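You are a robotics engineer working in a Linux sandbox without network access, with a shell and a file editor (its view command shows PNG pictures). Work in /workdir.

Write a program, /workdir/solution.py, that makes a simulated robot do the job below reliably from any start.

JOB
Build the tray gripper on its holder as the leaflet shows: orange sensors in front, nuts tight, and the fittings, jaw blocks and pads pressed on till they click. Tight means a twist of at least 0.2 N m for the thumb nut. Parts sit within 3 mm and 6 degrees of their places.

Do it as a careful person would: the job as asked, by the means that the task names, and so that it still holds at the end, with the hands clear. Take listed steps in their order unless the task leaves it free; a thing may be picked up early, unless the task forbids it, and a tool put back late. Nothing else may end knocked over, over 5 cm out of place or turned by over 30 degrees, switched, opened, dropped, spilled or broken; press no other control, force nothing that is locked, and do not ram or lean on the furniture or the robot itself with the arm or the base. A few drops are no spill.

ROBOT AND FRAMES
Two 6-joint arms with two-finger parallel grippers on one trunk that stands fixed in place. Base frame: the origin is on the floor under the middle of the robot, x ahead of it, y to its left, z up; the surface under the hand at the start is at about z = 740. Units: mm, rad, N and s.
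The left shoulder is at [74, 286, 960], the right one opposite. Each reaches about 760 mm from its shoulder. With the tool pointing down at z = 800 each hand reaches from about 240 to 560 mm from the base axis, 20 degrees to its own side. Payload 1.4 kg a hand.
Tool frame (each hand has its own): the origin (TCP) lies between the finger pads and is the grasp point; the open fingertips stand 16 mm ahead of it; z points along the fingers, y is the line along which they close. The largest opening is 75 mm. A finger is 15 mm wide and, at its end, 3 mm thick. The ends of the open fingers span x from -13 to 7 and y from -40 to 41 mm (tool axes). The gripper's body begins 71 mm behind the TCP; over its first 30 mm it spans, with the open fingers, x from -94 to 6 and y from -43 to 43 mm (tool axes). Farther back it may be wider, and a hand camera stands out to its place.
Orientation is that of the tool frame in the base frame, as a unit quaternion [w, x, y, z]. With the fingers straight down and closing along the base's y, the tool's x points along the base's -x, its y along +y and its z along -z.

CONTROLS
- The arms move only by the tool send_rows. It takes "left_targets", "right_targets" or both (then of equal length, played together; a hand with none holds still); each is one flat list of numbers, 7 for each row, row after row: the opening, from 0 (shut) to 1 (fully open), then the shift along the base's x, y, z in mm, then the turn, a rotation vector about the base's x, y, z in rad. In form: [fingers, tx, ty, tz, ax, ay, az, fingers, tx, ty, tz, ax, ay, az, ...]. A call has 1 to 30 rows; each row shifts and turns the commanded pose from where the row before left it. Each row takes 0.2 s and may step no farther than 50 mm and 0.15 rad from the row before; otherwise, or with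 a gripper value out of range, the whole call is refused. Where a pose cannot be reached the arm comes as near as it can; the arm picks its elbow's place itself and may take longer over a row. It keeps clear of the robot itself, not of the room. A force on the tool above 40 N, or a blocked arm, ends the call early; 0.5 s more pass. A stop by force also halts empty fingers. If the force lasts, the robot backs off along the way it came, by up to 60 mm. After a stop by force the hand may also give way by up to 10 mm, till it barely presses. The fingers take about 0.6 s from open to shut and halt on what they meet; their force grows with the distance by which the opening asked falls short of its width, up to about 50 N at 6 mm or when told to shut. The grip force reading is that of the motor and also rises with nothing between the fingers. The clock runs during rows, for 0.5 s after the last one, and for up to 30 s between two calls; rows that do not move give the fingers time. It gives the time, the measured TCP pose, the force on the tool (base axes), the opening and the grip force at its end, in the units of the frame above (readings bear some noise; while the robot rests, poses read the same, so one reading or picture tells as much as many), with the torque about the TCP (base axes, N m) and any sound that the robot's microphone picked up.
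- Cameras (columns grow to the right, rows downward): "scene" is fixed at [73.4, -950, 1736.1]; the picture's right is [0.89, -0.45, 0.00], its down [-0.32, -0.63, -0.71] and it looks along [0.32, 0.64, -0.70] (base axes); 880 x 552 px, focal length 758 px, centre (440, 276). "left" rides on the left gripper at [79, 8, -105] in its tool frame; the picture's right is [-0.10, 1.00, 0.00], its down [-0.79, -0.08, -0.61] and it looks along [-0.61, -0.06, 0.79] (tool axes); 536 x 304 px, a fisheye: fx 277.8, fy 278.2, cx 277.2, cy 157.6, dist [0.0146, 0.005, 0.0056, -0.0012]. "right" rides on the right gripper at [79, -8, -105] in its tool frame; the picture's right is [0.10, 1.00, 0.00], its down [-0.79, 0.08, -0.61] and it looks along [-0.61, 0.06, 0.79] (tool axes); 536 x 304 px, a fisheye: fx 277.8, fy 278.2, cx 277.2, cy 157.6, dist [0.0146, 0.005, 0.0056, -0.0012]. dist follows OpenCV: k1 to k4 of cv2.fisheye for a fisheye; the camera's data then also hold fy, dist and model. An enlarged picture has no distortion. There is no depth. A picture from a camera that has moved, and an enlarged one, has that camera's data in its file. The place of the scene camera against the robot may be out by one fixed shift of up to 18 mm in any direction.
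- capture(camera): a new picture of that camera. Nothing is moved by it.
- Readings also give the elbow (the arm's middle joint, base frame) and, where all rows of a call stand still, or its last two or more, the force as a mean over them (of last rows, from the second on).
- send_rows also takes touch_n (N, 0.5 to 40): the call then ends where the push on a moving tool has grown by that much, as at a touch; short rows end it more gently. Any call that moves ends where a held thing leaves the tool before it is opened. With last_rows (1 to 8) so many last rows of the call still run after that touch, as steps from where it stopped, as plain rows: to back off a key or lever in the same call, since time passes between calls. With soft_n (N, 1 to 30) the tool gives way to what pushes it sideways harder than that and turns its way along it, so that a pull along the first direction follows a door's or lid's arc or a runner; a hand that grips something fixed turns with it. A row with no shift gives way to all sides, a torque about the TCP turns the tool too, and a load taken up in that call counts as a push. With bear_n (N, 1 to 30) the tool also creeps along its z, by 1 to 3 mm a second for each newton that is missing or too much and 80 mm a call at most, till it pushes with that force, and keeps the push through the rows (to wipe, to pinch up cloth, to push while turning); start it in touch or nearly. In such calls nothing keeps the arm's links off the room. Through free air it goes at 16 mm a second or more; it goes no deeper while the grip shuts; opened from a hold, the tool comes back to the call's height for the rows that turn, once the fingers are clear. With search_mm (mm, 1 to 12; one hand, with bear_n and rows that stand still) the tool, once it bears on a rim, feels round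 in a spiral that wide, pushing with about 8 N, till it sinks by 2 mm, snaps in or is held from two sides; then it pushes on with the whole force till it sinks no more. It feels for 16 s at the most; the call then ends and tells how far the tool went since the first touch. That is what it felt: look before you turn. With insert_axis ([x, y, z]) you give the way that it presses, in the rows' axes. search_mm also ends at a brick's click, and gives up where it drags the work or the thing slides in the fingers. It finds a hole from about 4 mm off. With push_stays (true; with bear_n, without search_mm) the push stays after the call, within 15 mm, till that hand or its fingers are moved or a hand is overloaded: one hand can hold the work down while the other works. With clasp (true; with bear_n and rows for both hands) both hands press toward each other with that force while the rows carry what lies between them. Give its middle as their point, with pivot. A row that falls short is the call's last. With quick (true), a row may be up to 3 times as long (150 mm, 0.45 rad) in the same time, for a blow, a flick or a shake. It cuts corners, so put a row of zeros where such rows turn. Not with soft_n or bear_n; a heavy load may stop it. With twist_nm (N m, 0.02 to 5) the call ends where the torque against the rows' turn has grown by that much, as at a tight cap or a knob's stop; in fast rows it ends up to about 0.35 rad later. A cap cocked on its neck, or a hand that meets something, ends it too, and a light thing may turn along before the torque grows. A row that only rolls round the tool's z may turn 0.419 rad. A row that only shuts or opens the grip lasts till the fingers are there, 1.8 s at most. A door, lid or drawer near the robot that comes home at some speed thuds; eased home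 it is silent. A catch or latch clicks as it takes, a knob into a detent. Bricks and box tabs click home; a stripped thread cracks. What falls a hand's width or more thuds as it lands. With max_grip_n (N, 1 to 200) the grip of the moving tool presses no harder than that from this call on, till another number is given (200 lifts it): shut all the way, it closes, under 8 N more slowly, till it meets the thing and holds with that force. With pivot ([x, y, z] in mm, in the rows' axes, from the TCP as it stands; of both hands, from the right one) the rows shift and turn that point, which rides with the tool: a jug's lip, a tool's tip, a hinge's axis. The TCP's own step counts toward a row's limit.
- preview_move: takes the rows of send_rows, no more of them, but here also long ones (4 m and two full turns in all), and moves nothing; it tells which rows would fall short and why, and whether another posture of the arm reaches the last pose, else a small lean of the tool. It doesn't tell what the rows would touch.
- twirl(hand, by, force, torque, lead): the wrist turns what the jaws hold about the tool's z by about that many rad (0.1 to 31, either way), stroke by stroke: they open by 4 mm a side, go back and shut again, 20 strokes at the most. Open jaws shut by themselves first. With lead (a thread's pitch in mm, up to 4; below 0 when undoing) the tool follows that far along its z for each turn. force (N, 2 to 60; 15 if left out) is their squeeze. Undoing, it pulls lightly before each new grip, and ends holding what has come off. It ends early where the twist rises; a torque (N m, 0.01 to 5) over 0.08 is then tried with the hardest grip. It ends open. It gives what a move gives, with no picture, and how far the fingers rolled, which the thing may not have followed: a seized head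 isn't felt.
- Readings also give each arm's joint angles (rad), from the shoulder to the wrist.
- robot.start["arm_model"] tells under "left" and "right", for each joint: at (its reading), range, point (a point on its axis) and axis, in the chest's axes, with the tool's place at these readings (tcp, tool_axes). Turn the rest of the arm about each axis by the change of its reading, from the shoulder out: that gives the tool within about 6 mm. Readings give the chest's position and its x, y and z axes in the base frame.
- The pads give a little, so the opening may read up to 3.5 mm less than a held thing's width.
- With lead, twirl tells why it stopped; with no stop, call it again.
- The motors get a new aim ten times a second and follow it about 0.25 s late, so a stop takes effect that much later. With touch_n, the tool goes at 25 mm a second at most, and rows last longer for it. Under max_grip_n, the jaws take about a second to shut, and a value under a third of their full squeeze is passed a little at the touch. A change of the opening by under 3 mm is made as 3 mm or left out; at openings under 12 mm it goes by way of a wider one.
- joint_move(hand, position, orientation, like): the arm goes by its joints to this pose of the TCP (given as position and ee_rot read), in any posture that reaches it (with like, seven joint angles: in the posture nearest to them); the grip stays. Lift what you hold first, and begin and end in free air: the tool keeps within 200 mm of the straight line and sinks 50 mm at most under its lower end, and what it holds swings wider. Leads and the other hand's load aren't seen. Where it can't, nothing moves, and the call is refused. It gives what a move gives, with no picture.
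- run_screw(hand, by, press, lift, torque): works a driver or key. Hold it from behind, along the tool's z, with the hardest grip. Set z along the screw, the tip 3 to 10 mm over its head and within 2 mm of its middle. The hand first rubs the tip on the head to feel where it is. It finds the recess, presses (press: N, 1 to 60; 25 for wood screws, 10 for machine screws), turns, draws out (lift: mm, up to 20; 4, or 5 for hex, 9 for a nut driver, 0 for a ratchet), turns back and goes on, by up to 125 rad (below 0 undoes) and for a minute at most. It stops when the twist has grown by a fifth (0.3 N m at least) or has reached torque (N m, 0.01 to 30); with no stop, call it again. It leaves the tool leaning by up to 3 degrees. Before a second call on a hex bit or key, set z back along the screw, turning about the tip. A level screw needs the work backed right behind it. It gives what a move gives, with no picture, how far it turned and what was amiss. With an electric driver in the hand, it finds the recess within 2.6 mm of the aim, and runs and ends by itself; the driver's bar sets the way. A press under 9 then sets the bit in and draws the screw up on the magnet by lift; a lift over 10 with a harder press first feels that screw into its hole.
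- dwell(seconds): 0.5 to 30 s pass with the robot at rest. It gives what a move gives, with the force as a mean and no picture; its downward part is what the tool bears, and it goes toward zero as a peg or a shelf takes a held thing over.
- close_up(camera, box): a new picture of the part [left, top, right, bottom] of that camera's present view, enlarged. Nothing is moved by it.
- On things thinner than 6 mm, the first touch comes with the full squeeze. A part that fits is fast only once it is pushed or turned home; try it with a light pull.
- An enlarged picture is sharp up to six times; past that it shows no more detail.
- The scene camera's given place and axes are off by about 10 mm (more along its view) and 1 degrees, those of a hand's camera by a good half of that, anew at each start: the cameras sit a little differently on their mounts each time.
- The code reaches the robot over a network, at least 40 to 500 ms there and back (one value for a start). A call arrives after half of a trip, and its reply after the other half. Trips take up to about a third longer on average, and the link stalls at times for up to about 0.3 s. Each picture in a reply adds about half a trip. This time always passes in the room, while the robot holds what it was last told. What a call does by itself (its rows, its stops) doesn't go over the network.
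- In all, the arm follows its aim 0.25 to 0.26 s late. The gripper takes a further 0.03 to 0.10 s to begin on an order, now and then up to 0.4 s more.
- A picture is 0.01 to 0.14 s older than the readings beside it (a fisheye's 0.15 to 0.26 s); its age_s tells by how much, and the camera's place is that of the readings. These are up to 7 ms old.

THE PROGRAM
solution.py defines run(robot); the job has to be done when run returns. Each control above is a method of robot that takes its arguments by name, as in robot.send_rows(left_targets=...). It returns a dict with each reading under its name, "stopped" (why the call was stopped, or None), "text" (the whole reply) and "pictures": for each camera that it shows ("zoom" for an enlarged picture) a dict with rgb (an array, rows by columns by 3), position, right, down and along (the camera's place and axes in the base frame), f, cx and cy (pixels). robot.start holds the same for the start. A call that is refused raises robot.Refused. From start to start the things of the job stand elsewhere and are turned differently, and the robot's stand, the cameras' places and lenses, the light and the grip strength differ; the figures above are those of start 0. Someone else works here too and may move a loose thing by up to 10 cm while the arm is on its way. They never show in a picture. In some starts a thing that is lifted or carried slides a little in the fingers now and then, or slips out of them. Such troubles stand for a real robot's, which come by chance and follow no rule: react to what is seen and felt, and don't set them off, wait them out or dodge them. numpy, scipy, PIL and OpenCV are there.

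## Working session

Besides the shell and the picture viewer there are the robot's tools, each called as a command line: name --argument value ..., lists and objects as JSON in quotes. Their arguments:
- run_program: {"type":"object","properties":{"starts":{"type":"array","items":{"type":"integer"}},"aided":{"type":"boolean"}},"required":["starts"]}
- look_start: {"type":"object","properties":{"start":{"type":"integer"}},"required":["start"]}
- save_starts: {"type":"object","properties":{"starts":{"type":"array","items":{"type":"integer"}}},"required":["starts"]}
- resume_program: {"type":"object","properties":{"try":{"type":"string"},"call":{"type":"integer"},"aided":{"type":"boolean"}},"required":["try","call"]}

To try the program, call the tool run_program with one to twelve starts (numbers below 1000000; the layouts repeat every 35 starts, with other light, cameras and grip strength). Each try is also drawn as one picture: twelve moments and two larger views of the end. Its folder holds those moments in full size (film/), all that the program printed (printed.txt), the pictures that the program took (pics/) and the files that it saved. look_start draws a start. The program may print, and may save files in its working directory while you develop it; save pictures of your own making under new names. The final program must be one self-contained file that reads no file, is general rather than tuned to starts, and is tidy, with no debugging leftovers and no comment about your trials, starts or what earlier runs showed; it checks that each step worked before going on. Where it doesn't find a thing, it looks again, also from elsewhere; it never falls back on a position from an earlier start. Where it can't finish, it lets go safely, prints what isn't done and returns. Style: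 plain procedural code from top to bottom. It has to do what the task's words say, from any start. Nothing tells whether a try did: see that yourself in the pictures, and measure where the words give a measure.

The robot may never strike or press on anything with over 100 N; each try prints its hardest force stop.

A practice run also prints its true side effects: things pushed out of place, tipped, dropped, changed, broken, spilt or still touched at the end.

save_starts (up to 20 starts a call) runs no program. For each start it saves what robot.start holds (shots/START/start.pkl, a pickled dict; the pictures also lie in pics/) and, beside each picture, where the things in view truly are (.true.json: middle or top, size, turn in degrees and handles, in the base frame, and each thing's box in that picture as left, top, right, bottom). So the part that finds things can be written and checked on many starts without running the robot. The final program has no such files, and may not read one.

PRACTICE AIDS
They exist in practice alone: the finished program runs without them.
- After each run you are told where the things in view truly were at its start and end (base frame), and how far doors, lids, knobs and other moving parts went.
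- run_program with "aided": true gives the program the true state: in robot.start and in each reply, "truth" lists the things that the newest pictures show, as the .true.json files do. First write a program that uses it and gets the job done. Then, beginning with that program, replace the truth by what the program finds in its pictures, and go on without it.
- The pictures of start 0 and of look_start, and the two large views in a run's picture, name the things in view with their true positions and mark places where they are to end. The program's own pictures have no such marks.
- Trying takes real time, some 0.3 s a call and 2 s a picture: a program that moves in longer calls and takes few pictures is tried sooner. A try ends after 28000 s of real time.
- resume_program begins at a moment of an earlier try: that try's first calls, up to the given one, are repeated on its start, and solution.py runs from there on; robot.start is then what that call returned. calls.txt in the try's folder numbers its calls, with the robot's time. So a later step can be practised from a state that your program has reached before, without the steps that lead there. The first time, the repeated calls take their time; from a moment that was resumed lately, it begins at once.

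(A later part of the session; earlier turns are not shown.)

```bash
cd /workdir; cat src/10_frames.py src/20_shapes.py src/25_parts.py
```

```text
"""Builds the tray gripper on its holder, in the order of the leaflet.

The hand cameras find every thing by fitting its shape to the edges and colours of a picture.
One Kalman filter holds the places of all things and the errors of both arms and cameras.
A planner picks the arm and the grip for each part, and sets the part down to take it anew
where no single grip serves. Units are mm, rad, N and s; frames are 4 x 4 matrices.
"""
import cv2
import numpy as np
from scipy.spatial import ConvexHull
from scipy.spatial.transform import Rotation

TABLE = 740.0
HANDS = ("left", "right")
X, Y, Z = np.eye(3)
DEG = np.pi / 180

world = {}  # all that is known at present; filled by begin()


# ---------------------------------------------------------------------------------- frames

def length(v):
    return np.sqrt(np.sum(np.square(v), axis=-1))


def unit(v):
    return v / (length(v)[..., None] + 1e-12)


def turn(v):
    """The rotation matrices of rotation vectors."""
    v = np.asarray(v, float)
    return cv2.Rodrigues(v)[0] if v.ndim == 1 else Rotation.from_rotvec(v).as_matrix()


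def turn_vector(R):
    return Rotation.from_matrix(R).as_rotvec()


def frame(R=np.eye(3), p=(0, 0, 0)):
    R, p = np.asarray(R, float), np.asarray(p, float)
    T = np.zeros(np.broadcast_shapes(R.shape[:-2], p.shape[:-1]) + (4, 4))
    T[..., :3, :3], T[..., :3, 3], T[..., 3, 3] = R, p, 1
    return T


def shift(p):
    return frame(p=p)


def about(axis, angle):
    return frame(turn(np.multiply.outer(angle, axis)))


def inverse(T):
    R = np.swapaxes(T[..., :3, :3], -1, -2)
    return frame(R, -(R @ T[..., :3, 3:])[..., 0])


def apply(T, points):
    points = np.asarray(points, float)
    origin = T[..., :3, 3] if points.ndim == 1 else T[..., None, :3, 3]
    return points @ np.swapaxes(T[..., :3, :3], -1, -2) + origin


def twist(x):
    """The frame of a small shift and turn, given as six numbers."""
    return frame(turn(x[..., 3:]), x[..., :3])


def untwist(T):
    return np.concatenate([T[..., :3, 3], turn_vector(T[..., :3, :3])], axis=-1)


def adjoint(T):
    """Carries twists from the frame T to the frame that T is given in."""
    R, A = T[:3, :3], np.zeros((6, 6))
    A[:3, :3], A[3:, 3:], A[:3, 3:] = R, R, np.cross(T[:3, 3], R.T).T
    return A


def spread(point, along, around):
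    """The covariance of a frame that may shift, and turn (in degrees) about one of its points."""
    A = adjoint(shift(point))
    sigma = np.r_[np.broadcast_to(along, 3), np.broadcast_to(around, 3) * DEG]
    return A @ np.diag(sigma ** 2) @ A.T


def between(start, end, count):
    """That many frames on the straight way from start to end."""
    shares = np.arange(1., count + 1)[:, None] / count
    spin = turn_vector(end[:3, :3] @ start[:3, :3].T)
    return frame(turn(shares * spin) @ start[:3, :3], start[:3, 3] + shares * (end[:3, 3] - start[:3, 3]))


def angle_between(T, U):
    return length(turn_vector(np.swapaxes(T[..., :3, :3], -1, -2) @ U[..., :3, :3]))


def square_frame(R, p):
    u, _, vt = np.linalg.svd(R)
    return frame(u @ vt, p)


# ---------------------------------------------------------------------------------- shapes
# A piece of a shape has convex solids (corner points), edges (point, direction and the normals
# of the two faces), rods (foot, top and radius; their outline depends on the view) and patches
# (point, normal and colour). Bare metal mirrors the table, so it has a colour only on top.

GREEN, GREY, DARK, LIGHT, BLUE, YELLOW, ORANGE, RED, METAL, PLAIN = range(10)


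def solid(corners):
    return {"solids": [np.array(corners, float)]}


def edge(a, b, normal, other=None):
    a, b = np.array(a, float), np.array(b, float)
    count = int(max(2, min(length(b - a) / 1.5, 10), length(b - a) / 7))
    faces = [*unit(b - a), *normal, *(normal if other is None else other)]
    return {"edges": [[*(a + (b - a) * (i + .5) / count), *faces] for i in range(count)]}


def ring(centre, radius, normal=Z, colour=None, rim=False):
    """A circle on a face: a hole, a disc, or with rim the end of a rod."""
    u = unit(np.cross(normal, Y if abs(normal[0]) > .9 else X))
    angles = (np.arange(20 if radius > 6 else 14) + .5) * 2 * np.pi / (20 if radius > 6 else 14)
    outs = np.outer(np.cos(angles), u) + np.outer(np.sin(angles), np.cross(normal, u))
    edges = [[*(centre + radius * o), *np.cross(normal, o), *normal, *(o if rim else normal)] for o in outs]
    patches = [[*(centre + .45 * radius * o), *normal, colour] for o in outs[::4] if colour is not None]
    return {"edges": edges, "patches": patches, "discs": [[*centre, radius]] if not rim else []}


def box(low, high, colour=PLAIN, edges=True):
    ends, piece = np.array([low, high], float), {"edges": [], "patches": []}
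    size = ends[1] - ends[0]
    gap = max(3, np.sqrt(size @ np.roll(size, 1) / 70))
    for a in range(3):
        b, c = (a + 1) % 3, (a + 2) % 3
        grid = [ends[0, k] + size[k] * (np.arange(n) + .5) / n for k in (b, c) for n in [max(1, round(size[k] / gap))]]
        for i in (0, 1):
            normal = np.eye(3)[a] * (2 * i - 1)
            piece["patches"] += [[*np.roll([ends[i, a], u, v], a), *normal, colour] for u in grid[0] for v in grid[1]]
            for j in (0, 1) if edges else ():
                p, q = (np.roll([ends[i, a], ends[j, b], ends[k, c]], a) for k in (0, 1))
                piece["edges"] += edge(p, q, normal, np.eye(3)[b] * (2 * j - 1))["edges"]
    return {**piece, **solid([[x, y, z] for x in ends[:, 0] for y in ends[:, 1] for z in ends[:, 2]])}


def rod(foot, radius, height, colour, rims=(0, 1), sides=16):
    """An upright cylinder; with six sides a hexagon, which shows no outline."""
    foot = np.array(foot, float)
    outs = about(Z, np.arange(sides) * 2 * np.pi / sides)[:, :3, 0]
    levels = max(1, round(height / 4))
    piece = solid([foot + radius * o + h * Z for o in outs for h in (0, height)])
    piece["patches"] = [[*(foot + radius * o + (i + .5) / levels * height * Z), *o, colour]
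                        for o in outs[::2 if sides > 12 and colour != METAL else 1] for i in range(levels)]
    piece["edges"] = [e for i in rims for e in ring(foot + i * height * Z, radius, (2 * i - 1) * Z, rim=True)["edges"]]
    piece["rods"] = [[*foot, *(foot + height * Z), radius]] if sides > 6 and height > 2 else []
    return piece


def stem(radius, height, tip=1.2):
    """A bare pin with a chamfered tip at the origin."""
    return [rod((0, 0, tip), radius, height - tip, METAL, (0,)), rod((0, 0, 0), radius - 1.2, tip, PLAIN, (), 6)]


def face(centre, inner, outer, normal, colour):
    """Colour patches on a flat ring."""
    outs = about(Z, np.arange(8) * np.pi / 4)[:, :3, 0]
    return {"patches": [[*(centre + (inner + (outer - inner) * k) * o), *normal, colour] for o in outs for k in (.3, .7)]}


def moved(piece, T):
    R, out = T[:3, :3], {"solids": [apply(T, corners) for corners in piece.get("solids", [])]}
    for key, places, directions in (("edges", [0], [3, 6, 9]), ("patches", [0], [3]), ("rods", [0, 3], []), ("discs", [0], [])):
        rows = np.array(piece.get(key, []), float)
        for i in places + directions if len(rows) else []:
            rows[:, i:i + 3] = rows[:, i:i + 3] @ R.T + (T[:3, 3] if i in places else 0)
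        out[key] = list(rows)
    return out


def planes_of(corners):
    planes = ConvexHull(corners).equations
    return planes[np.unique(planes.round(3) + 0., axis=0, return_index=True)[1]]


def shape(*pieces):
    """Joins pieces to one shape, ready for use."""
    out = {"solids": [s for piece in pieces for s in piece.get("solids", [])]}
    for key, width in (("edges", 12), ("patches", 7), ("rods", 7), ("discs", 4)):
        out[key] = np.array([row for piece in pieces for row in piece.get(key, [])], float).reshape(-1, width)
    out["planes"] = [planes_of(corners) for corners in out["solids"]]
    points, keep = out["patches"][:, :3], np.ones(len(out["patches"]), bool)
    for disc in out["discs"]:
        distance = length(points - disc[:3])
        keep &= (distance > disc[3] + .5) | np.isclose(distance, .45 * disc[3])
    for planes in out["planes"]:
        keep &= depth_outside(planes, points + .5 * out["patches"][:, 3:6]) > 0
    out["patches"] = out["patches"][keep]
    out["corners"], out["boxes"] = np.vstack(out["solids"]), [(c.min(0), c.max(0)) for c in out["solids"]]
    out["low"], out["high"] = out["corners"].min(0), out["corners"].max(0)
    out["middle"], out["radius"] = (out["low"] + out["high"]) / 2, length(out["high"] - out["low"]) / 2
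    return out


def depth_outside(planes, points):
    return (points @ planes[:, :3].T + planes[:, 3]).max(-1)


def both(make):
    return [piece for side in (-1, 1) for piece in make(side)]


def tabs(axis, reach):
    """The two low tabs by which a fixture is screwed to the table."""
    ends = np.array([[reach, -13, 0], [reach + 23, 13, 6]])[:, [axis, 1 - axis, 2]]
    return [moved(box(*ends, edges=False), about(Z, angle)) for angle in (0, np.pi)]


def plate_shape():
    """A plate with two windows, which leave three bars between its ends."""
    outline = [(-30, 0), (30, 0), (32, 2), (32, 68), (30, 110), (-30, 110), (-32, 68), (-32, 2)]
    pieces = [box((left, -2, low), (right, 2, high), METAL, edges=False) for left, right, low, high in (
        (-32, 32, 0, 32), (-32, 32, 84.4, 110), (-32, -23.2, 31, 85.4), (-4.95, 4.95, 31, 85.4), (23.2, 32, 31, 85.4))]
    for side in (-1, 1):
        y, normal = 2 * side, side * Y
        pieces.append(ring(np.r_[0, y, 10], 2.75, normal))
        for (a, b), (c, d), other in zip(outline[::2], outline[1::2], (-Z, X, Z, -X)):
            pieces.append(edge((a, y, b), (c, y, d), normal, other))
        for s in (-1, 1):
            pieces += [edge((s * x, y, 38), (s * x, y, 79), normal) for x in (4.95, 23.2)]
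            pieces += [edge((s * 32, y, z), (s * 32, y, z + 20), normal, s * X) for z in (68, 88)]
            pieces += [edge((s * 10.5, y, z), (s * 17.5, y, z), normal) for z in (32.1, 84.3)]
    return shape(*pieces)


def nut_shape():
    corners = about(Z, (np.arange(12) + .5) * np.pi / 6)[:, :3, 0] * 13
    pieces = [solid([c + z * Z for c in corners for z in (4.9, 15)]), rod((0, 0, 0), 8, 4.9, YELLOW, (0,)),
              ring(15 * Z, 3.3), ring(0 * Z, 3.3, -Z), face(15 * Z, 4, 12.5, Z, YELLOW), face(4.9 * Z, 8, 12.5, -Z, YELLOW),
              {"rods": [[0, 0, 4.9, 0, 0, 15, 12.85]]}]
    for a, b in zip(corners, np.roll(corners, 1, axis=0)):
        out = unit(a + b)
        pieces += [edge(a + z * Z, b + z * Z, normal, out) for z, normal in ((4.9, -Z), (15, Z))]
        pieces.append({"patches": [[*((a + b) / 2 + 10 * Z), *out, YELLOW]]})
    return shape(*pieces)


SHAPES = {
    "holder": shape(
        box((-54.6, -79.7, .6), (54.6, 79.7, 7.4), GREY), box((-27, -55, 7.4), (27, 55, 40), METAL),
        {"patches": [[-27, y, z, -1, 0, 0, YELLOW] for y in range(-36, 37, 6) for z in (18, 30)]},
        *both(lambda s: [rod((0, 42 * s, 40), 2.9, 54.3, PLAIN, (0,)), ring(np.r_[0, 42 * s, 95.5], 2),
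                         ring(np.r_[15, 13 * s, 40], 4.3, Z, DARK)])),
    "rack": shape(box((-44, -96, 0), (44, 96, 18), LIGHT), *tabs(1, 96),
                  *both(lambda s: [ring(np.r_[24 * s, y, 18], 4.4) for y in (-72, -24, 24, 72)])),
    "stand": shape(box((-43, -41, 0), (43, 41, 24), LIGHT), *tabs(0, 43)),
    "block": shape(box((-11, -30, 0), (11, 30, 34), LIGHT), *tabs(0, 11)),
    "leaflet": shape(
        solid([(x, y, z) for y in (-210, 210) for x, z in ((0, 0), (0, 5), (149, 262), (260, 0))]),
        edge((0, -210, 5), (0, 210, 5), (-.87, 0, .5)),
        *both(lambda s: [edge((0, 210 * s, 5), (58, 210 * s, 105), (-.87, 0, .5))]),
        {"patches": [[.577 * z - 4, y, z, -.87, 0, .5, LIGHT] for y in range(-195, 196, 26) for z in (11, 40)]
         + [[-10, y, 0, *Z, GREEN] for y in range(-195, 196, 18)]
         + [[x, y, 0, *Z, GREEN] for y in (-224, 224) for x in range(0, 30, 6)]}),
    "dowel": shape(rod((0, 0, 1.35), 4, 27.9, METAL), rod((0, 0, 0), 2.7, 30.6, PLAIN, (), 6),
                   ring(30.6 * Z, 2.7, Z, METAL), ring(0 * Z, 2.7, -Z, METAL)),
    "adapter": shape(box((-26, -55, 0), (26, 55, 10), DARK),
                     *both(lambda s: [ring(np.r_[x, y * s, z], r, normal) for x, y, r in ((0, 42, 3.44), (15, 13, 4.3))
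                                      for z, normal in ((10, Z), (0, -Z))])),
    "head": shape(box((-26, -90, 0), (26, 90, 32), METAL),
                  *both(lambda s: [ring(np.r_[0, 42 * s, 32], 3.35, Z, DARK), ring(np.r_[-6, 14 * s, 32], 4.12),
                                   ring(np.r_[0, 42 * s, 0], 3.35, -Z, DARK), ring(np.r_[15, 13 * s, 0], 4.3, -Z)]),
                  *both(lambda s: both(lambda t: [rod((15 * t, 75 * s, 32), 2.9, 8, PLAIN, (0,), 8),
                                                  ring(np.r_[15 * t, 75 * s, 41], 1.85)]))),
    "nut": nut_shape(),
    "fitting": shape(*stem(4, 12), rod((0, 0, 12), 8.5, 9, PLAIN, (), 6),
                     rod((0, 0, 21), 6.9, 10.2, METAL, ()), rod((0, 0, 31.2), 7.45, 2.6, BLUE),
                     ring(34.3 * Z, 3.9, Z, DARK), face(34.3 * Z, 4.2, 7, Z, BLUE)),
    "jaw": shape(box((-58, -12, 0), (58, 12, 32), BLUE),
                 *both(lambda s: [ring(np.r_[47 * s, 0, 32], 4.35), ring(np.r_[0, 12 * s, 22], 2.75, s * Y),
                                  ring(np.r_[15 * s, 0, 0], 3.2, -Z),
                                  edge((-32.6, 2.53 * s, 32), (32.6, 2.53 * s, 32), Z),
                                  edge((32.6 * s, -2.5, 32), (32.6 * s, 2.5, 32), Z)])),
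    "buffer": shape(*stem(4, 13), rod((0, 0, 13), 8, 1.5, PLAIN, ()), rod((0, 0, 14.5), 8, 16, DARK),
                    rod((0, 0, 30.5), 5.5, 2.5, DARK, (1,), 6), face(33 * Z, 0, 5.5, Z, DARK)),
    "sensor": shape(*stem(4, 13), rod((0, 0, 13), 8.1, 4, PLAIN, (), 6),
                    rod((0, 0, 17), 6.4, 29.2, ORANGE), ring(47.1 * Z, 5.3), ring(47.3 * Z, 3.96, Z, DARK)),
    "plate": plate_shape(),
    "pin": shape(*stem(2.5, 25.4, 1.6), rod((0, 0, 25.4), 7, 14.1, RED), rod((0, 0, 39.5), 5.5, 1.5, RED, (1,), 6),
                 face(41 * Z, 0, 5.5, Z, RED), face(25 * Z, 3, 7, -Z, RED)),
    "pad": shape(box((-37, -8, 0), (37, 8, 18.6), LIGHT),
                 *both(lambda s: [edge((32.5 * s, -2.4, 0), (32.5 * s, 2.4, 0), -Z)]
                       + both(lambda t: [edge((0, 2.4 * s, 0), (32.5 * t, 2.4 * s, 0), -Z)]))),
}
SHELF = shape(box((-120, -430, 700), (178, 430, 865)))

# A finger, level by level: z, the x of its back edge and its thickness. Its front is at x = 6.
FINGER = np.array([(16, -6, 2.4), (13, -10, 2.8), (-15, -32, 8.6), (-36, -57, 17), (-48, -97, 21.5), (-64, -97, 23.5)])


def hand_shape(gap):
    """The gripper in the tool frame, with the finger edges that its own camera sees."""
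    pieces = [box((-98, -46, -88), (7, 46, -63), edges=False), rod((-44, 0, -200), 32, 112, PLAIN, ())]
    for side in (-1, 1):
        corners = np.array([[[x, side * (gap / 2 + y), z] for x in (back, 6) for y in (0, thick)] for z, back, thick in FINGER])
        pieces += [solid(corners[i:j].reshape(-1, 3)) for i, j in ((0, 3), (2, 4), (3, 6))]
        lines = [((6, 2.74, 13), (6, 6.3, -8)), ((6, 8.6, -16), (6, 20.5, -45))]
        lines += [((-3, 0, 16), (3, 0, 16)), ((-10, 0, 13), (-31, 0, -15))] if gap > 40 else []
        pieces += [edge(*((x, side * (gap / 2 + y), z) for x, y, z in line), (.7, 0, -.7)) for line in lines]
    return shape(*pieces)


# ---------------------------------------------------------------------------------- parts
# Every part goes in along its own -z. Per kind: how it can rest on the table, the colour that
# gives it away, its mass in kg, how many equal sides it has about z, how far it slides home,
# and where it is pinched: (point, closing axis, width, half sizes of the pinched face, cost).

def tipped(*degrees):
    return [about(Y, angle * DEG) for angle in degrees]


def rolled(*degrees):
    return [about(X, angle * DEG) for angle in degrees]


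def level_pin(centre, side):
    """The frame of a lock pin whose knob starts at centre and points to that side."""
    return shift(centre) @ about(X, -side * np.pi / 2) @ shift(-25 * Z)


def end_to_end(size, half):
    return (0, 0, size / 2), Z, size, (half, half, 0), 6


ROUND = 24
KINDS = {
    "holder": dict(rests=tipped(0), colour=YELLOW),
    "rack": dict(rests=tipped(0), colour=ORANGE),
    "block": dict(rests=tipped(0), colour=RED),
    "leaflet": dict(rests=tipped(0), colour=LIGHT),
    "stand": dict(rests=tipped(0), colour=LIGHT),
    "head": dict(rests=tipped(0, 90, -90, 180) + rolled(90), colour=LIGHT, mass=.7, sides=1, travel=45.5,
                 pinches=[((0, y, 20), X, 52, (0, 40, 11), abs(y) / 12) for y in (0, -45, 45)]
                 + [((0, y, 16), Z, 32, (24, 14, 0), 3) for y in (-52, 52)]),
    "adapter": dict(rests=tipped(0), colour=DARK, mass=.15, sides=1, travel=55.5,
                    pinches=[((0, y, 6), X, 52, (0, 25, 4), abs(y) / 20) for y in (0, -30, 30)]
                    + [((0, y, 4), X, 52, (0, 8, 4), 4) for y in (0, -46, 46)] + [((0, y, 5), Z, 10, (20, 7, 0), 6) for y in (-47, 47)]),
    "jaw": dict(rests=rolled(0, 90) + tipped(90), colour=BLUE, mass=.15, sides=2, travel=9, resists=4,
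                pinches=[((x, 0, z), Y, 24, (14, 0, 12), abs(x) / 15) for x, z in ((0, 20), (-44, 16), (44, 16))]
                + [((x, 0, 16), Z, 32, (12, 11, 0), 1 + abs(x) / 15) for x in (0, -46, 46)]),
    "nut": dict(rests=tipped(0, 180, 90, 46), colour=YELLOW, mass=.03, sides=12, travel=13.5, resists=6, thread=6, play=(1, 1, 8),
                pinches=[((0, 0, 10), Y, 25.1, (3, 0, 5), 0), end_to_end(15, 7)]),
    "pad": dict(rests=rolled(0, 90) + tipped(90), colour=LIGHT, mass=.02, sides=2, travel=10, resists=4,
                pinches=[((x, 0, 11), Y, 16, (12, 0, 7), abs(x) / 10) for x in (0, -24, 24)]
                + [((x, 0, 9.4), Z, 18.6, (12, 7, 0), 2) for x in (0, -24, 24)]),
    "buffer": dict(rests=tipped(0, 90, 75, 180), colour=DARK, mass=.01, sides=ROUND, travel=13,
                   pinches=[((0, 0, 22.5), Y, 16, (0, 0, 7), 0), ((0, 0, 6), Y, 8, (0, 0, 5), 8), end_to_end(33, 2.5)]),
    "sensor": dict(rests=tipped(92, 76, 0, 180), colour=ORANGE, mass=.02, sides=ROUND, travel=13,
                   pinches=[((0, 0, z), Y, 13, (0, 0, 9), (z - 29) / 30) for z in (29, 37)]
                   + [((0, 0, 6), Y, 8, (0, 0, 5), 8), end_to_end(47.3, 2.5)]),
    "fitting": dict(rests=tipped(90, 75, 0, 180), colour=BLUE, mass=.02, sides=ROUND, travel=12, resists=5,
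                    pinches=[((0, 0, 28), Y, 14.9, (0, 0, 5.5), 0), ((0, 0, 6), Y, 8, (0, 0, 4.5), 8), end_to_end(34.3, 2.5)]),
    "pin": dict(rests=tipped(90, 80, 180), colour=RED, mass=.01, sides=ROUND, travel=25,
                pinches=[((0, 0, 33), Y, 14, (0, 0, 6.5), 0), ((0, 0, 12), Y, 5, (0, 0, 9), 8), end_to_end(41, 1.5)]),
    "plate": dict(rests=rolled(90), colour=LIGHT, mass=.07, sides=2, travel=20, play=(1.6, .5, .4),
                  pinches=[((x, 0, 97), Y, 4, (14, 0, 11), abs(x) / 20) for x in (0, -18, 18)]
                  + [((x, 0, z), Y, 4, (3, 0, 12), 6) for x in (-27.6, 27.6) for z in (14, 55)] + [((0, 0, 13), Y, 4, (14, 0, 11), 6)]
                  + [((0, 0, z), X, 64, (0, 2, 20), 2) for z in (25, 60, 88)]
                  + [((x, 0, z), X, width, (0, 2, 12), 3 + abs(x) / 8) for x, width in ((0, 9.9), (-27.6, 8.8), (27.6, 8.8)) for z in (50, 66)]),
    "dowel": dict(rests=tipped(0, 90), colour=GREY, mass=.01, sides=ROUND, travel=12,
                  pinches=[((0, 0, 24), Y, 8, (0, 0, 5.5), 0), end_to_end(30.6, 2.5)]),
}

# How a part may be set down on its way, and what the risk of that costs.
LAYOVERS = {kind: list(zip(rests, prices)) for kind, rests, prices in (
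    ("head", tipped(0, 90, -90) + rolled(90), (0, 3, 3, 6)), ("adapter", tipped(0), (0,)),
    ("jaw", rolled(0, 90) + tipped(90), (0, 0, 3)), ("pad", rolled(0, 90) + tipped(90), (0, 0, 5)),
    ("nut", tipped(0, 90, 102), (0, 6, 8)), ("plate", rolled(90), (6,)), ("dowel", tipped(0, 90), (1, 6)),
    ("buffer", tipped(0, 90, 110), (1, 4, 9)), ("sensor", tipped(92), (3,)),
    ("fitting", tipped(90, 110), (3, 9)), ("pin", tipped(90, 110), (2, 9)))}

# What the fixtures hold at first, in their own frames.
KIT = {
    "rack": [(kind, shift((x, y, z))) for kind, y, z in (("sensor", -24, 5), ("fitting", 24, 6)) for x in (-24, 24)],
    "stand": [("plate", shift((0, y, 4))) for y in (-22, 22)],
    "block": [("pin", level_pin((0, 30.8 * side, 23.7), side)) for side in (-1, 1)],
}
FIXTURES = ("holder", "rack", "block", "leaflet", "stand")
FILLED = {kind: shape(SHAPES[kind], *(moved(SHAPES[part], T) for part, T in KIT[kind])) for kind in KIT}

# The leaflet's steps: each part with its seat in the holder's frame (x to the back, y to the left),
# and the kind of thing that it sits on.
STEPS = (
    [("dowel", shift((15, y, 28)), "holder") for y in (-13, 13)]
    + [("adapter", shift((0, 0, 40)), "holder"), ("head", shift((0, 0, 50)), "holder")]
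    + [("nut", shift((0, y, 82)), "holder") for y in (-42, 42)]
    + [("fitting", shift((-6, y, 70)), "head") for y in (-14, 14)]
    + [("jaw", shift((0, y, 82)), "head") for y in (-75, 75)]
    + [("buffer", shift((47, y, 101)), "jaw") for y in (-75, 75)]
    + [("sensor", shift((-47, y, 101)), "jaw") for y in (-75, 75)]
    + [("plate", shift((0, y, 94)), "jaw") for y in (-75, 75)]
    + [("pin", level_pin((0, 87 * side, 104), side), "jaw") for side in (-1, 1)]
    + [("pad", shift((0, y, 194)), "plate") for y in (-75, 75)])

CLICKING = ("fitting", "jaw", "pad")
PRESSES = (15, 21, 27, 33)  # the forces by which they are pressed on, one after the other
PITCH = 1.  # of the studs' thread

# Half turns after which a part looks much the same.
FLIPS = {"head": (Z,), "adapter": (X, Y, Z), "jaw": (X,), "pad": (X,), "plate": (X,)}


def half_turn(kind, axis):
    return shift(SHAPES[kind]["middle"]) @ about(axis, np.pi) @ shift(-SHAPES[kind]["middle"])


def resting(kind, R, x=0., y=0.):
    """The frame of a thing that lies on the table, turned by R, with its middle over x, y."""
    body = SHAPES[kind]
    middle = R[:3, :3] @ (body["middle"] * (kind not in FIXTURES))
    lowest = 0 if kind in FIXTURES else (body["corners"] @ R[2, :3]).min()
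    return frame(R[:3, :3], (x - middle[0], y - middle[1], TABLE - lowest))
```

```bash
cd /workdir; cat src/30_arm.py src/40_filter.py
```

```text
# ---------------------------------------------------------------------------------- the arms
# Joint values: swing, upper arm from the vertical, elbow bend, wrist pitch, side tilt, roll.

BASE = {"left": np.array([60., 300., 960.]), "right": np.array([60., -300., 960.])}
UPPER_ARM, FOREARM, WRIST_LINK, FOREARM_KINK = 264., 252.3, 74., .2402
WRIST = np.array([-43.7, 0., -166.3])  # in the tool frame
LOWEST = np.array([-1.9, -.9, .2, -1.47, -1.45, -1.99])
HIGHEST = np.array([1.9, 1.9, 2.65, 1.47, 1.45, 1.99])
STIFFNESS = np.array([350, 520, 320, 28, 25, 15]) * 1e3  # N mm per rad

# An idle arm waits here, out of the way, with its camera on the holder.
PARKED = {"left": np.array([.82, -.15, 1.72, 1.28, -.87, 1.2]), "right": np.array([-.82, -.15, 1.72, 1.28, .87, -1.2])}


def mount_of(hand, as_read=False):
    """The frame in which an arm truly stands, or the one that its readings take for granted."""
    return shift(BASE[hand]) if as_read else shift(BASE[hand]) @ twist(world["x"][world[hand]["mount"]])


def joints_for(hand, T, bias=0., as_read=False):
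    """The joint values of tool frames, and how far their readings keep from the limits (below 0: out of reach)."""
    T = inverse(mount_of(hand, as_read)) @ T
    w, z = apply(T, WRIST), T[..., :3, 2]
    swing = np.arctan2(w[..., 1], w[..., 0])
    out = np.stack([np.cos(swing), np.sin(swing), 0 * swing], axis=-1)
    side = np.cross(Z, out)
    lean = (z * side).sum(-1)
    pitch = np.arctan2((z * out).sum(-1), z[..., 2]) % (2 * np.pi)
    r = (w * out).sum(-1) - 20 - WRIST_LINK * np.sin(pitch)
    h = w[..., 2] - WRIST_LINK * np.cos(pitch)
    cosine = (r * r + h * h - UPPER_ARM ** 2 - FOREARM ** 2) / (2 * UPPER_ARM * FOREARM)
    bend = np.arccos(np.clip(cosine, -1, 1))
    upper = np.arctan2(r, h) - np.arctan2(FOREARM * np.sin(bend), UPPER_ARM + FOREARM * np.cos(bend))
    level = side - z * lean[..., None]
    roll = np.arctan2((level * T[..., :3, 0]).sum(-1), (level * T[..., :3, 1]).sum(-1))
    q = np.stack([swing, upper, bend, pitch - upper - bend - FOREARM_KINK, np.arcsin(np.clip(lean, -1, 1)), roll], axis=-1)
    return q, np.minimum(q - bias - LOWEST, HIGHEST - q + bias).min(-1)


def skeleton(hand, q, as_read=False):
    """The tool frames of joint values, with a point on each joint's axis and the axes."""
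    swing, upper, bend, wrist, lean, roll = (q[..., i, None] for i in range(6))
    out = np.cos(swing) * X + np.sin(swing) * Y
    side = np.cross(Z, out)
    link = [np.sin(a) * out + np.cos(a) * Z for a in (upper, upper + bend, upper + bend + FOREARM_KINK + wrist)]
    shoulder, mount = 20 * out, mount_of(hand, as_read)
    elbow = shoulder + UPPER_ARM * link[0]
    cuff = elbow + FOREARM * link[1]
    centre = cuff + WRIST_LINK * link[2]
    z = np.cos(lean) * link[2] + np.sin(lean) * side
    level = np.cos(lean) * side - np.sin(lean) * link[2]
    y = np.cos(roll) * level + np.sin(roll) * np.cross(z, level)
    R = np.stack([np.cross(y, z), y, z], axis=-1)
    points = np.stack([0 * out, shoulder, elbow, cuff, centre, centre], axis=-2)
    axes = np.stack([Z + 0 * out, side, side, side, np.cross(link[2], side), z], axis=-2)
    return mount @ frame(R, centre - R @ WRIST), apply(mount, points), axes @ mount[:3, :3].T


def gravity_torques(T, points, axes, load):
    """The torque of the links' weight and of the load (kg) on each joint, in N m."""
    masses = (((points[1] + points[2]) / 2, 1.4, 2), ((points[2] + points[3]) / 2, 1., 3), (points[3], .45, 4),
              (points[4], .4, 5), (apply(T, (-40, 0, -100)), .9, 6), (T[:3, 3], load, 6))
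    return sum((np.cross(p - points, -Z) * axes).sum(1) * mass * 9.81e-3 * (np.arange(6) < joints) for p, mass, joints in masses)


# ---------------------------------------------------------------------------------- the estimate
# world["x"] and world["P"] are the mean and covariance of all errors. An arm has a small twist
# on its mount and, per joint, an offset, a give under weight, a play by direction and a wobble that changes
# as it moves. A thing (a camera too) has a small twist on its frame, which is given in the frame of what it is on.
# world["unseen"] tells how easily a missing thing could have been overlooked at each point of
# TABLE_GRID, and world["green"] how much more often than not the table's top was seen there.

TABLE_GRID = np.stack(np.meshgrid(np.arange(190, 811, 20.), np.arange(-640, 641, 20.), [TABLE + 9]), axis=-1).reshape(-1, 3)
WOBBLE = np.array([.05, .05, .06, .15, .15, .15]) * DEG
ARM_MEAN = np.ravel([(0, 0, 0, 0, -.7, 0), (0, .55, 0, 0, 0, 0), (0, .03, .02, .5, .55, .22),
                     (-.08, -.025, 0, .01, -.03, -.05), np.zeros(6)]) * DEG
ARM_SIGMA = np.ravel([(3 / DEG, 3 / DEG, 2.5 / DEG, .3, .4, 0), (.5, .4, .5, 2.5, 2, 2), (0, .025, .045, .25, .4, .3),
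                      (.04, .025, .03, .06, .07, .07), WOBBLE / DEG]) * DEG


def new_errors(mean, covariance):
    """Adds entries to the estimate and gives their slice."""
    n = len(world["x"])
    world["x"] = np.r_[world["x"], mean]
    world["P"] = np.pad(world["P"], (0, len(mean)))
    world["P"][n:, n:] = covariance
    return slice(n, len(world["x"]))


def new_arm(hand):
    """An arm's mount and swing make up for what the offsets of its wrist do to the place of a tool that points down."""
    A = np.eye(30)
    A[0, 9], A[1, 10], A[6, 10] = 240, -45, -.28
    at = new_errors(ARM_MEAN, A @ np.diag(ARM_SIGMA ** 2) @ A.T)
    return {"kind": "hand", "name": hand, "mount": slice(at.start, at.start + 6), "at": slice(at.start + 6, at.stop),
            "holds": None, "lag": np.zeros(6), "green": np.array([-.25, -.16, 4.6]), "opening": 1., "parked": False}


def new_thing(kind):
    return {"kind": kind, "at": new_errors(np.zeros(6), np.eye(6)), "on": None, "base": np.eye(4),
            "known": False, "done": False, "last": None, "misses": 0}


def locate_hand(arm, read):
    """The true tool frame for a reading, and how it changes with the estimate."""
    hand, load = arm["name"], KINDS[arm["holds"]["kind"]]["mass"] if arm["holds"] else 0
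    _, points, axes = skeleton(hand, joints_for(hand, read, as_read=True)[0], as_read=True)
    factors = np.array([np.ones(6), gravity_torques(read, points, axes, load), arm["lag"], np.ones(6)])
    errors = (world["x"][arm["at"]].reshape(4, 6) * factors).sum(0)
    T, J, before = mount_of(hand) @ shift(-BASE[hand]), np.zeros((6, len(world["x"]))), []
    for point, axis, error in zip(points, axes, errors):
        R = turn(axis * error)
        before.append((apply(T, point), T[:3, :3] @ axis))
        T = T @ frame(R, point - R @ point)
    points, axes = np.swapaxes(before, 0, 1)
    J[:, arm["mount"]] = adjoint(mount_of(hand))
    J[:, arm["at"]] = np.tile(np.c_[np.cross(points, axes), axes].T, 4) * factors.ravel()
    return T @ read, J


def locate(thing):
    """The frame of an arm's tool or of a thing in the base frame, and how it changes with the estimate."""
    if thing is None:
        return np.eye(4), np.zeros((6, len(world["x"])))
    if thing["kind"] == "hand":
        return locate_hand(thing, thing["read"])
    T, J = locate(thing["on"])
    T = T @ thing["base"] @ twist(world["x"][thing["at"]])
    J[:, thing["at"]] += adjoint(T)
    return T, J


def pose(thing):
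    return locate(thing)[0]


def middle(thing):
    return apply(pose(thing), SHAPES[thing["kind"]]["middle"])


def relation(thing, other):
    """The frame of a thing in that of another, and how it changes (as a twist of the thing)."""
    (T, J), (U, K) = locate(thing), locate(other)
    return inverse(U) @ T, adjoint(inverse(T)) @ (J - K)


def reading_for(arm, T):
    """What the arm reads when its tool truly is at T."""
    read = T
    for _ in range(4):
        read = read @ inverse(locate_hand(arm, read)[0]) @ T
    return read


def put(thing, on, base, covariance):
    """Gives a thing a new place and forgets the old one."""
    at = thing["at"]
    thing.update(on=on, base=base, known=True)
    world["x"][at], world["P"][at], world["P"][:, at] = 0, 0, 0
    world["P"][at, at] = covariance


def attach(thing, on, spin=np.eye(4)):
    """Lets a thing ride on something else, from where it is; spin moves its frame within its own symmetry."""
    base, H = relation(thing, on)
    A = np.eye(len(world["x"]))
    A[thing["at"]] = adjoint(inverse(spin)) @ H
    world["P"] = A @ world["P"] @ A.T
    world["x"][thing["at"]] = 0
    thing.update(on=on, base=base @ spin)


def forget(thing):
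    """Gives up a thing's place. It is most likely to be found near there."""
    thing.update(last=middle(thing), known=False, on=None, misses=0)
    world["unseen"] = np.ones(len(TABLE_GRID))


def loosen(thing, covariance):
    world["P"][thing["at"], thing["at"]] += covariance


def play(thing, along, around, point=None):
    """A covariance for a thing that shifts and turns about its middle, with the axes of the base frame."""
    A = adjoint(frame(pose(thing)[:3, :3].T, SHAPES[thing["kind"]]["middle"] if point is None else point))
    return without_spin(thing["kind"], A @ spread(np.zeros(3), along, around) @ A.T)


def without_spin(kind, covariance):
    keep = np.r_[np.ones(5), 1e-2 if KINDS[kind].get("sides") == ROUND else 1]
    return covariance * np.outer(keep, keep)


def wobble_of(arm):
    return slice(arm["at"].stop - 6, arm["at"].stop)


def shake(arm, amount, extra=0.):
    """After a move of that many rad, part of the wobble is new."""
    at, kept = wobble_of(arm), np.exp(-amount / .6)
    world["x"][at] *= kept
    world["P"][at] *= kept
    world["P"][:, at] *= kept
    world["P"][at, at] += np.diag(WOBBLE ** 2) * (1 - kept ** 2 + extra)


def correct(measure, weight, pull=0.):
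    """Takes in a measurement: measure() gives values h and their change; they cost h.weight.h / 2 - pull.h."""
    x, P = world["x"].copy(), world["P"]
    for _ in range(3):
        h, H = measure()
        gain = P @ H.T @ np.linalg.inv(np.eye(len(h)) + weight @ H @ P @ H.T)
        world["x"] = x + gain @ (pull - weight @ (h - H @ (world["x"] - x)))
    P = P - gain @ weight @ (H @ P)
    world["P"] = (P + P.T) / 2


def correct_relation(thing, other, T, weight, pull=0.):
    """Takes in that a thing is at T in the frame of another, in the directions that have weight."""
    def measure():
        U, H = relation(thing, other)
        return untwist(inverse(T) @ U), H
    correct(measure, weight, pull)


def within_table(points):
    """How far points are inside the table's edges, seen from above."""
    lines = ConvexHull(TABLE_GRID[world["green"] > 0, :2]).equations
    return -(points[..., :2] @ lines[:, :2].T + lines[:, 2]).max(-1)


def other_arm(arm):
    return world[HANDS[arm["name"] == "left"]]


def things(*kinds):
    return [t for t in world["things"] if t["known"] and (not kinds or t["kind"] in kinds)]


def loose_things():
    return [t for t in things() if t["on"] is None and t["kind"] not in FIXTURES]


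def bodies(but=()):
    """The shapes and frames of all that stands about."""
    return [(SHAPES[t["kind"]], pose(t)) for t in things() if not any(t is b for b in but)] + [(SHELF, np.eye(4))]
```

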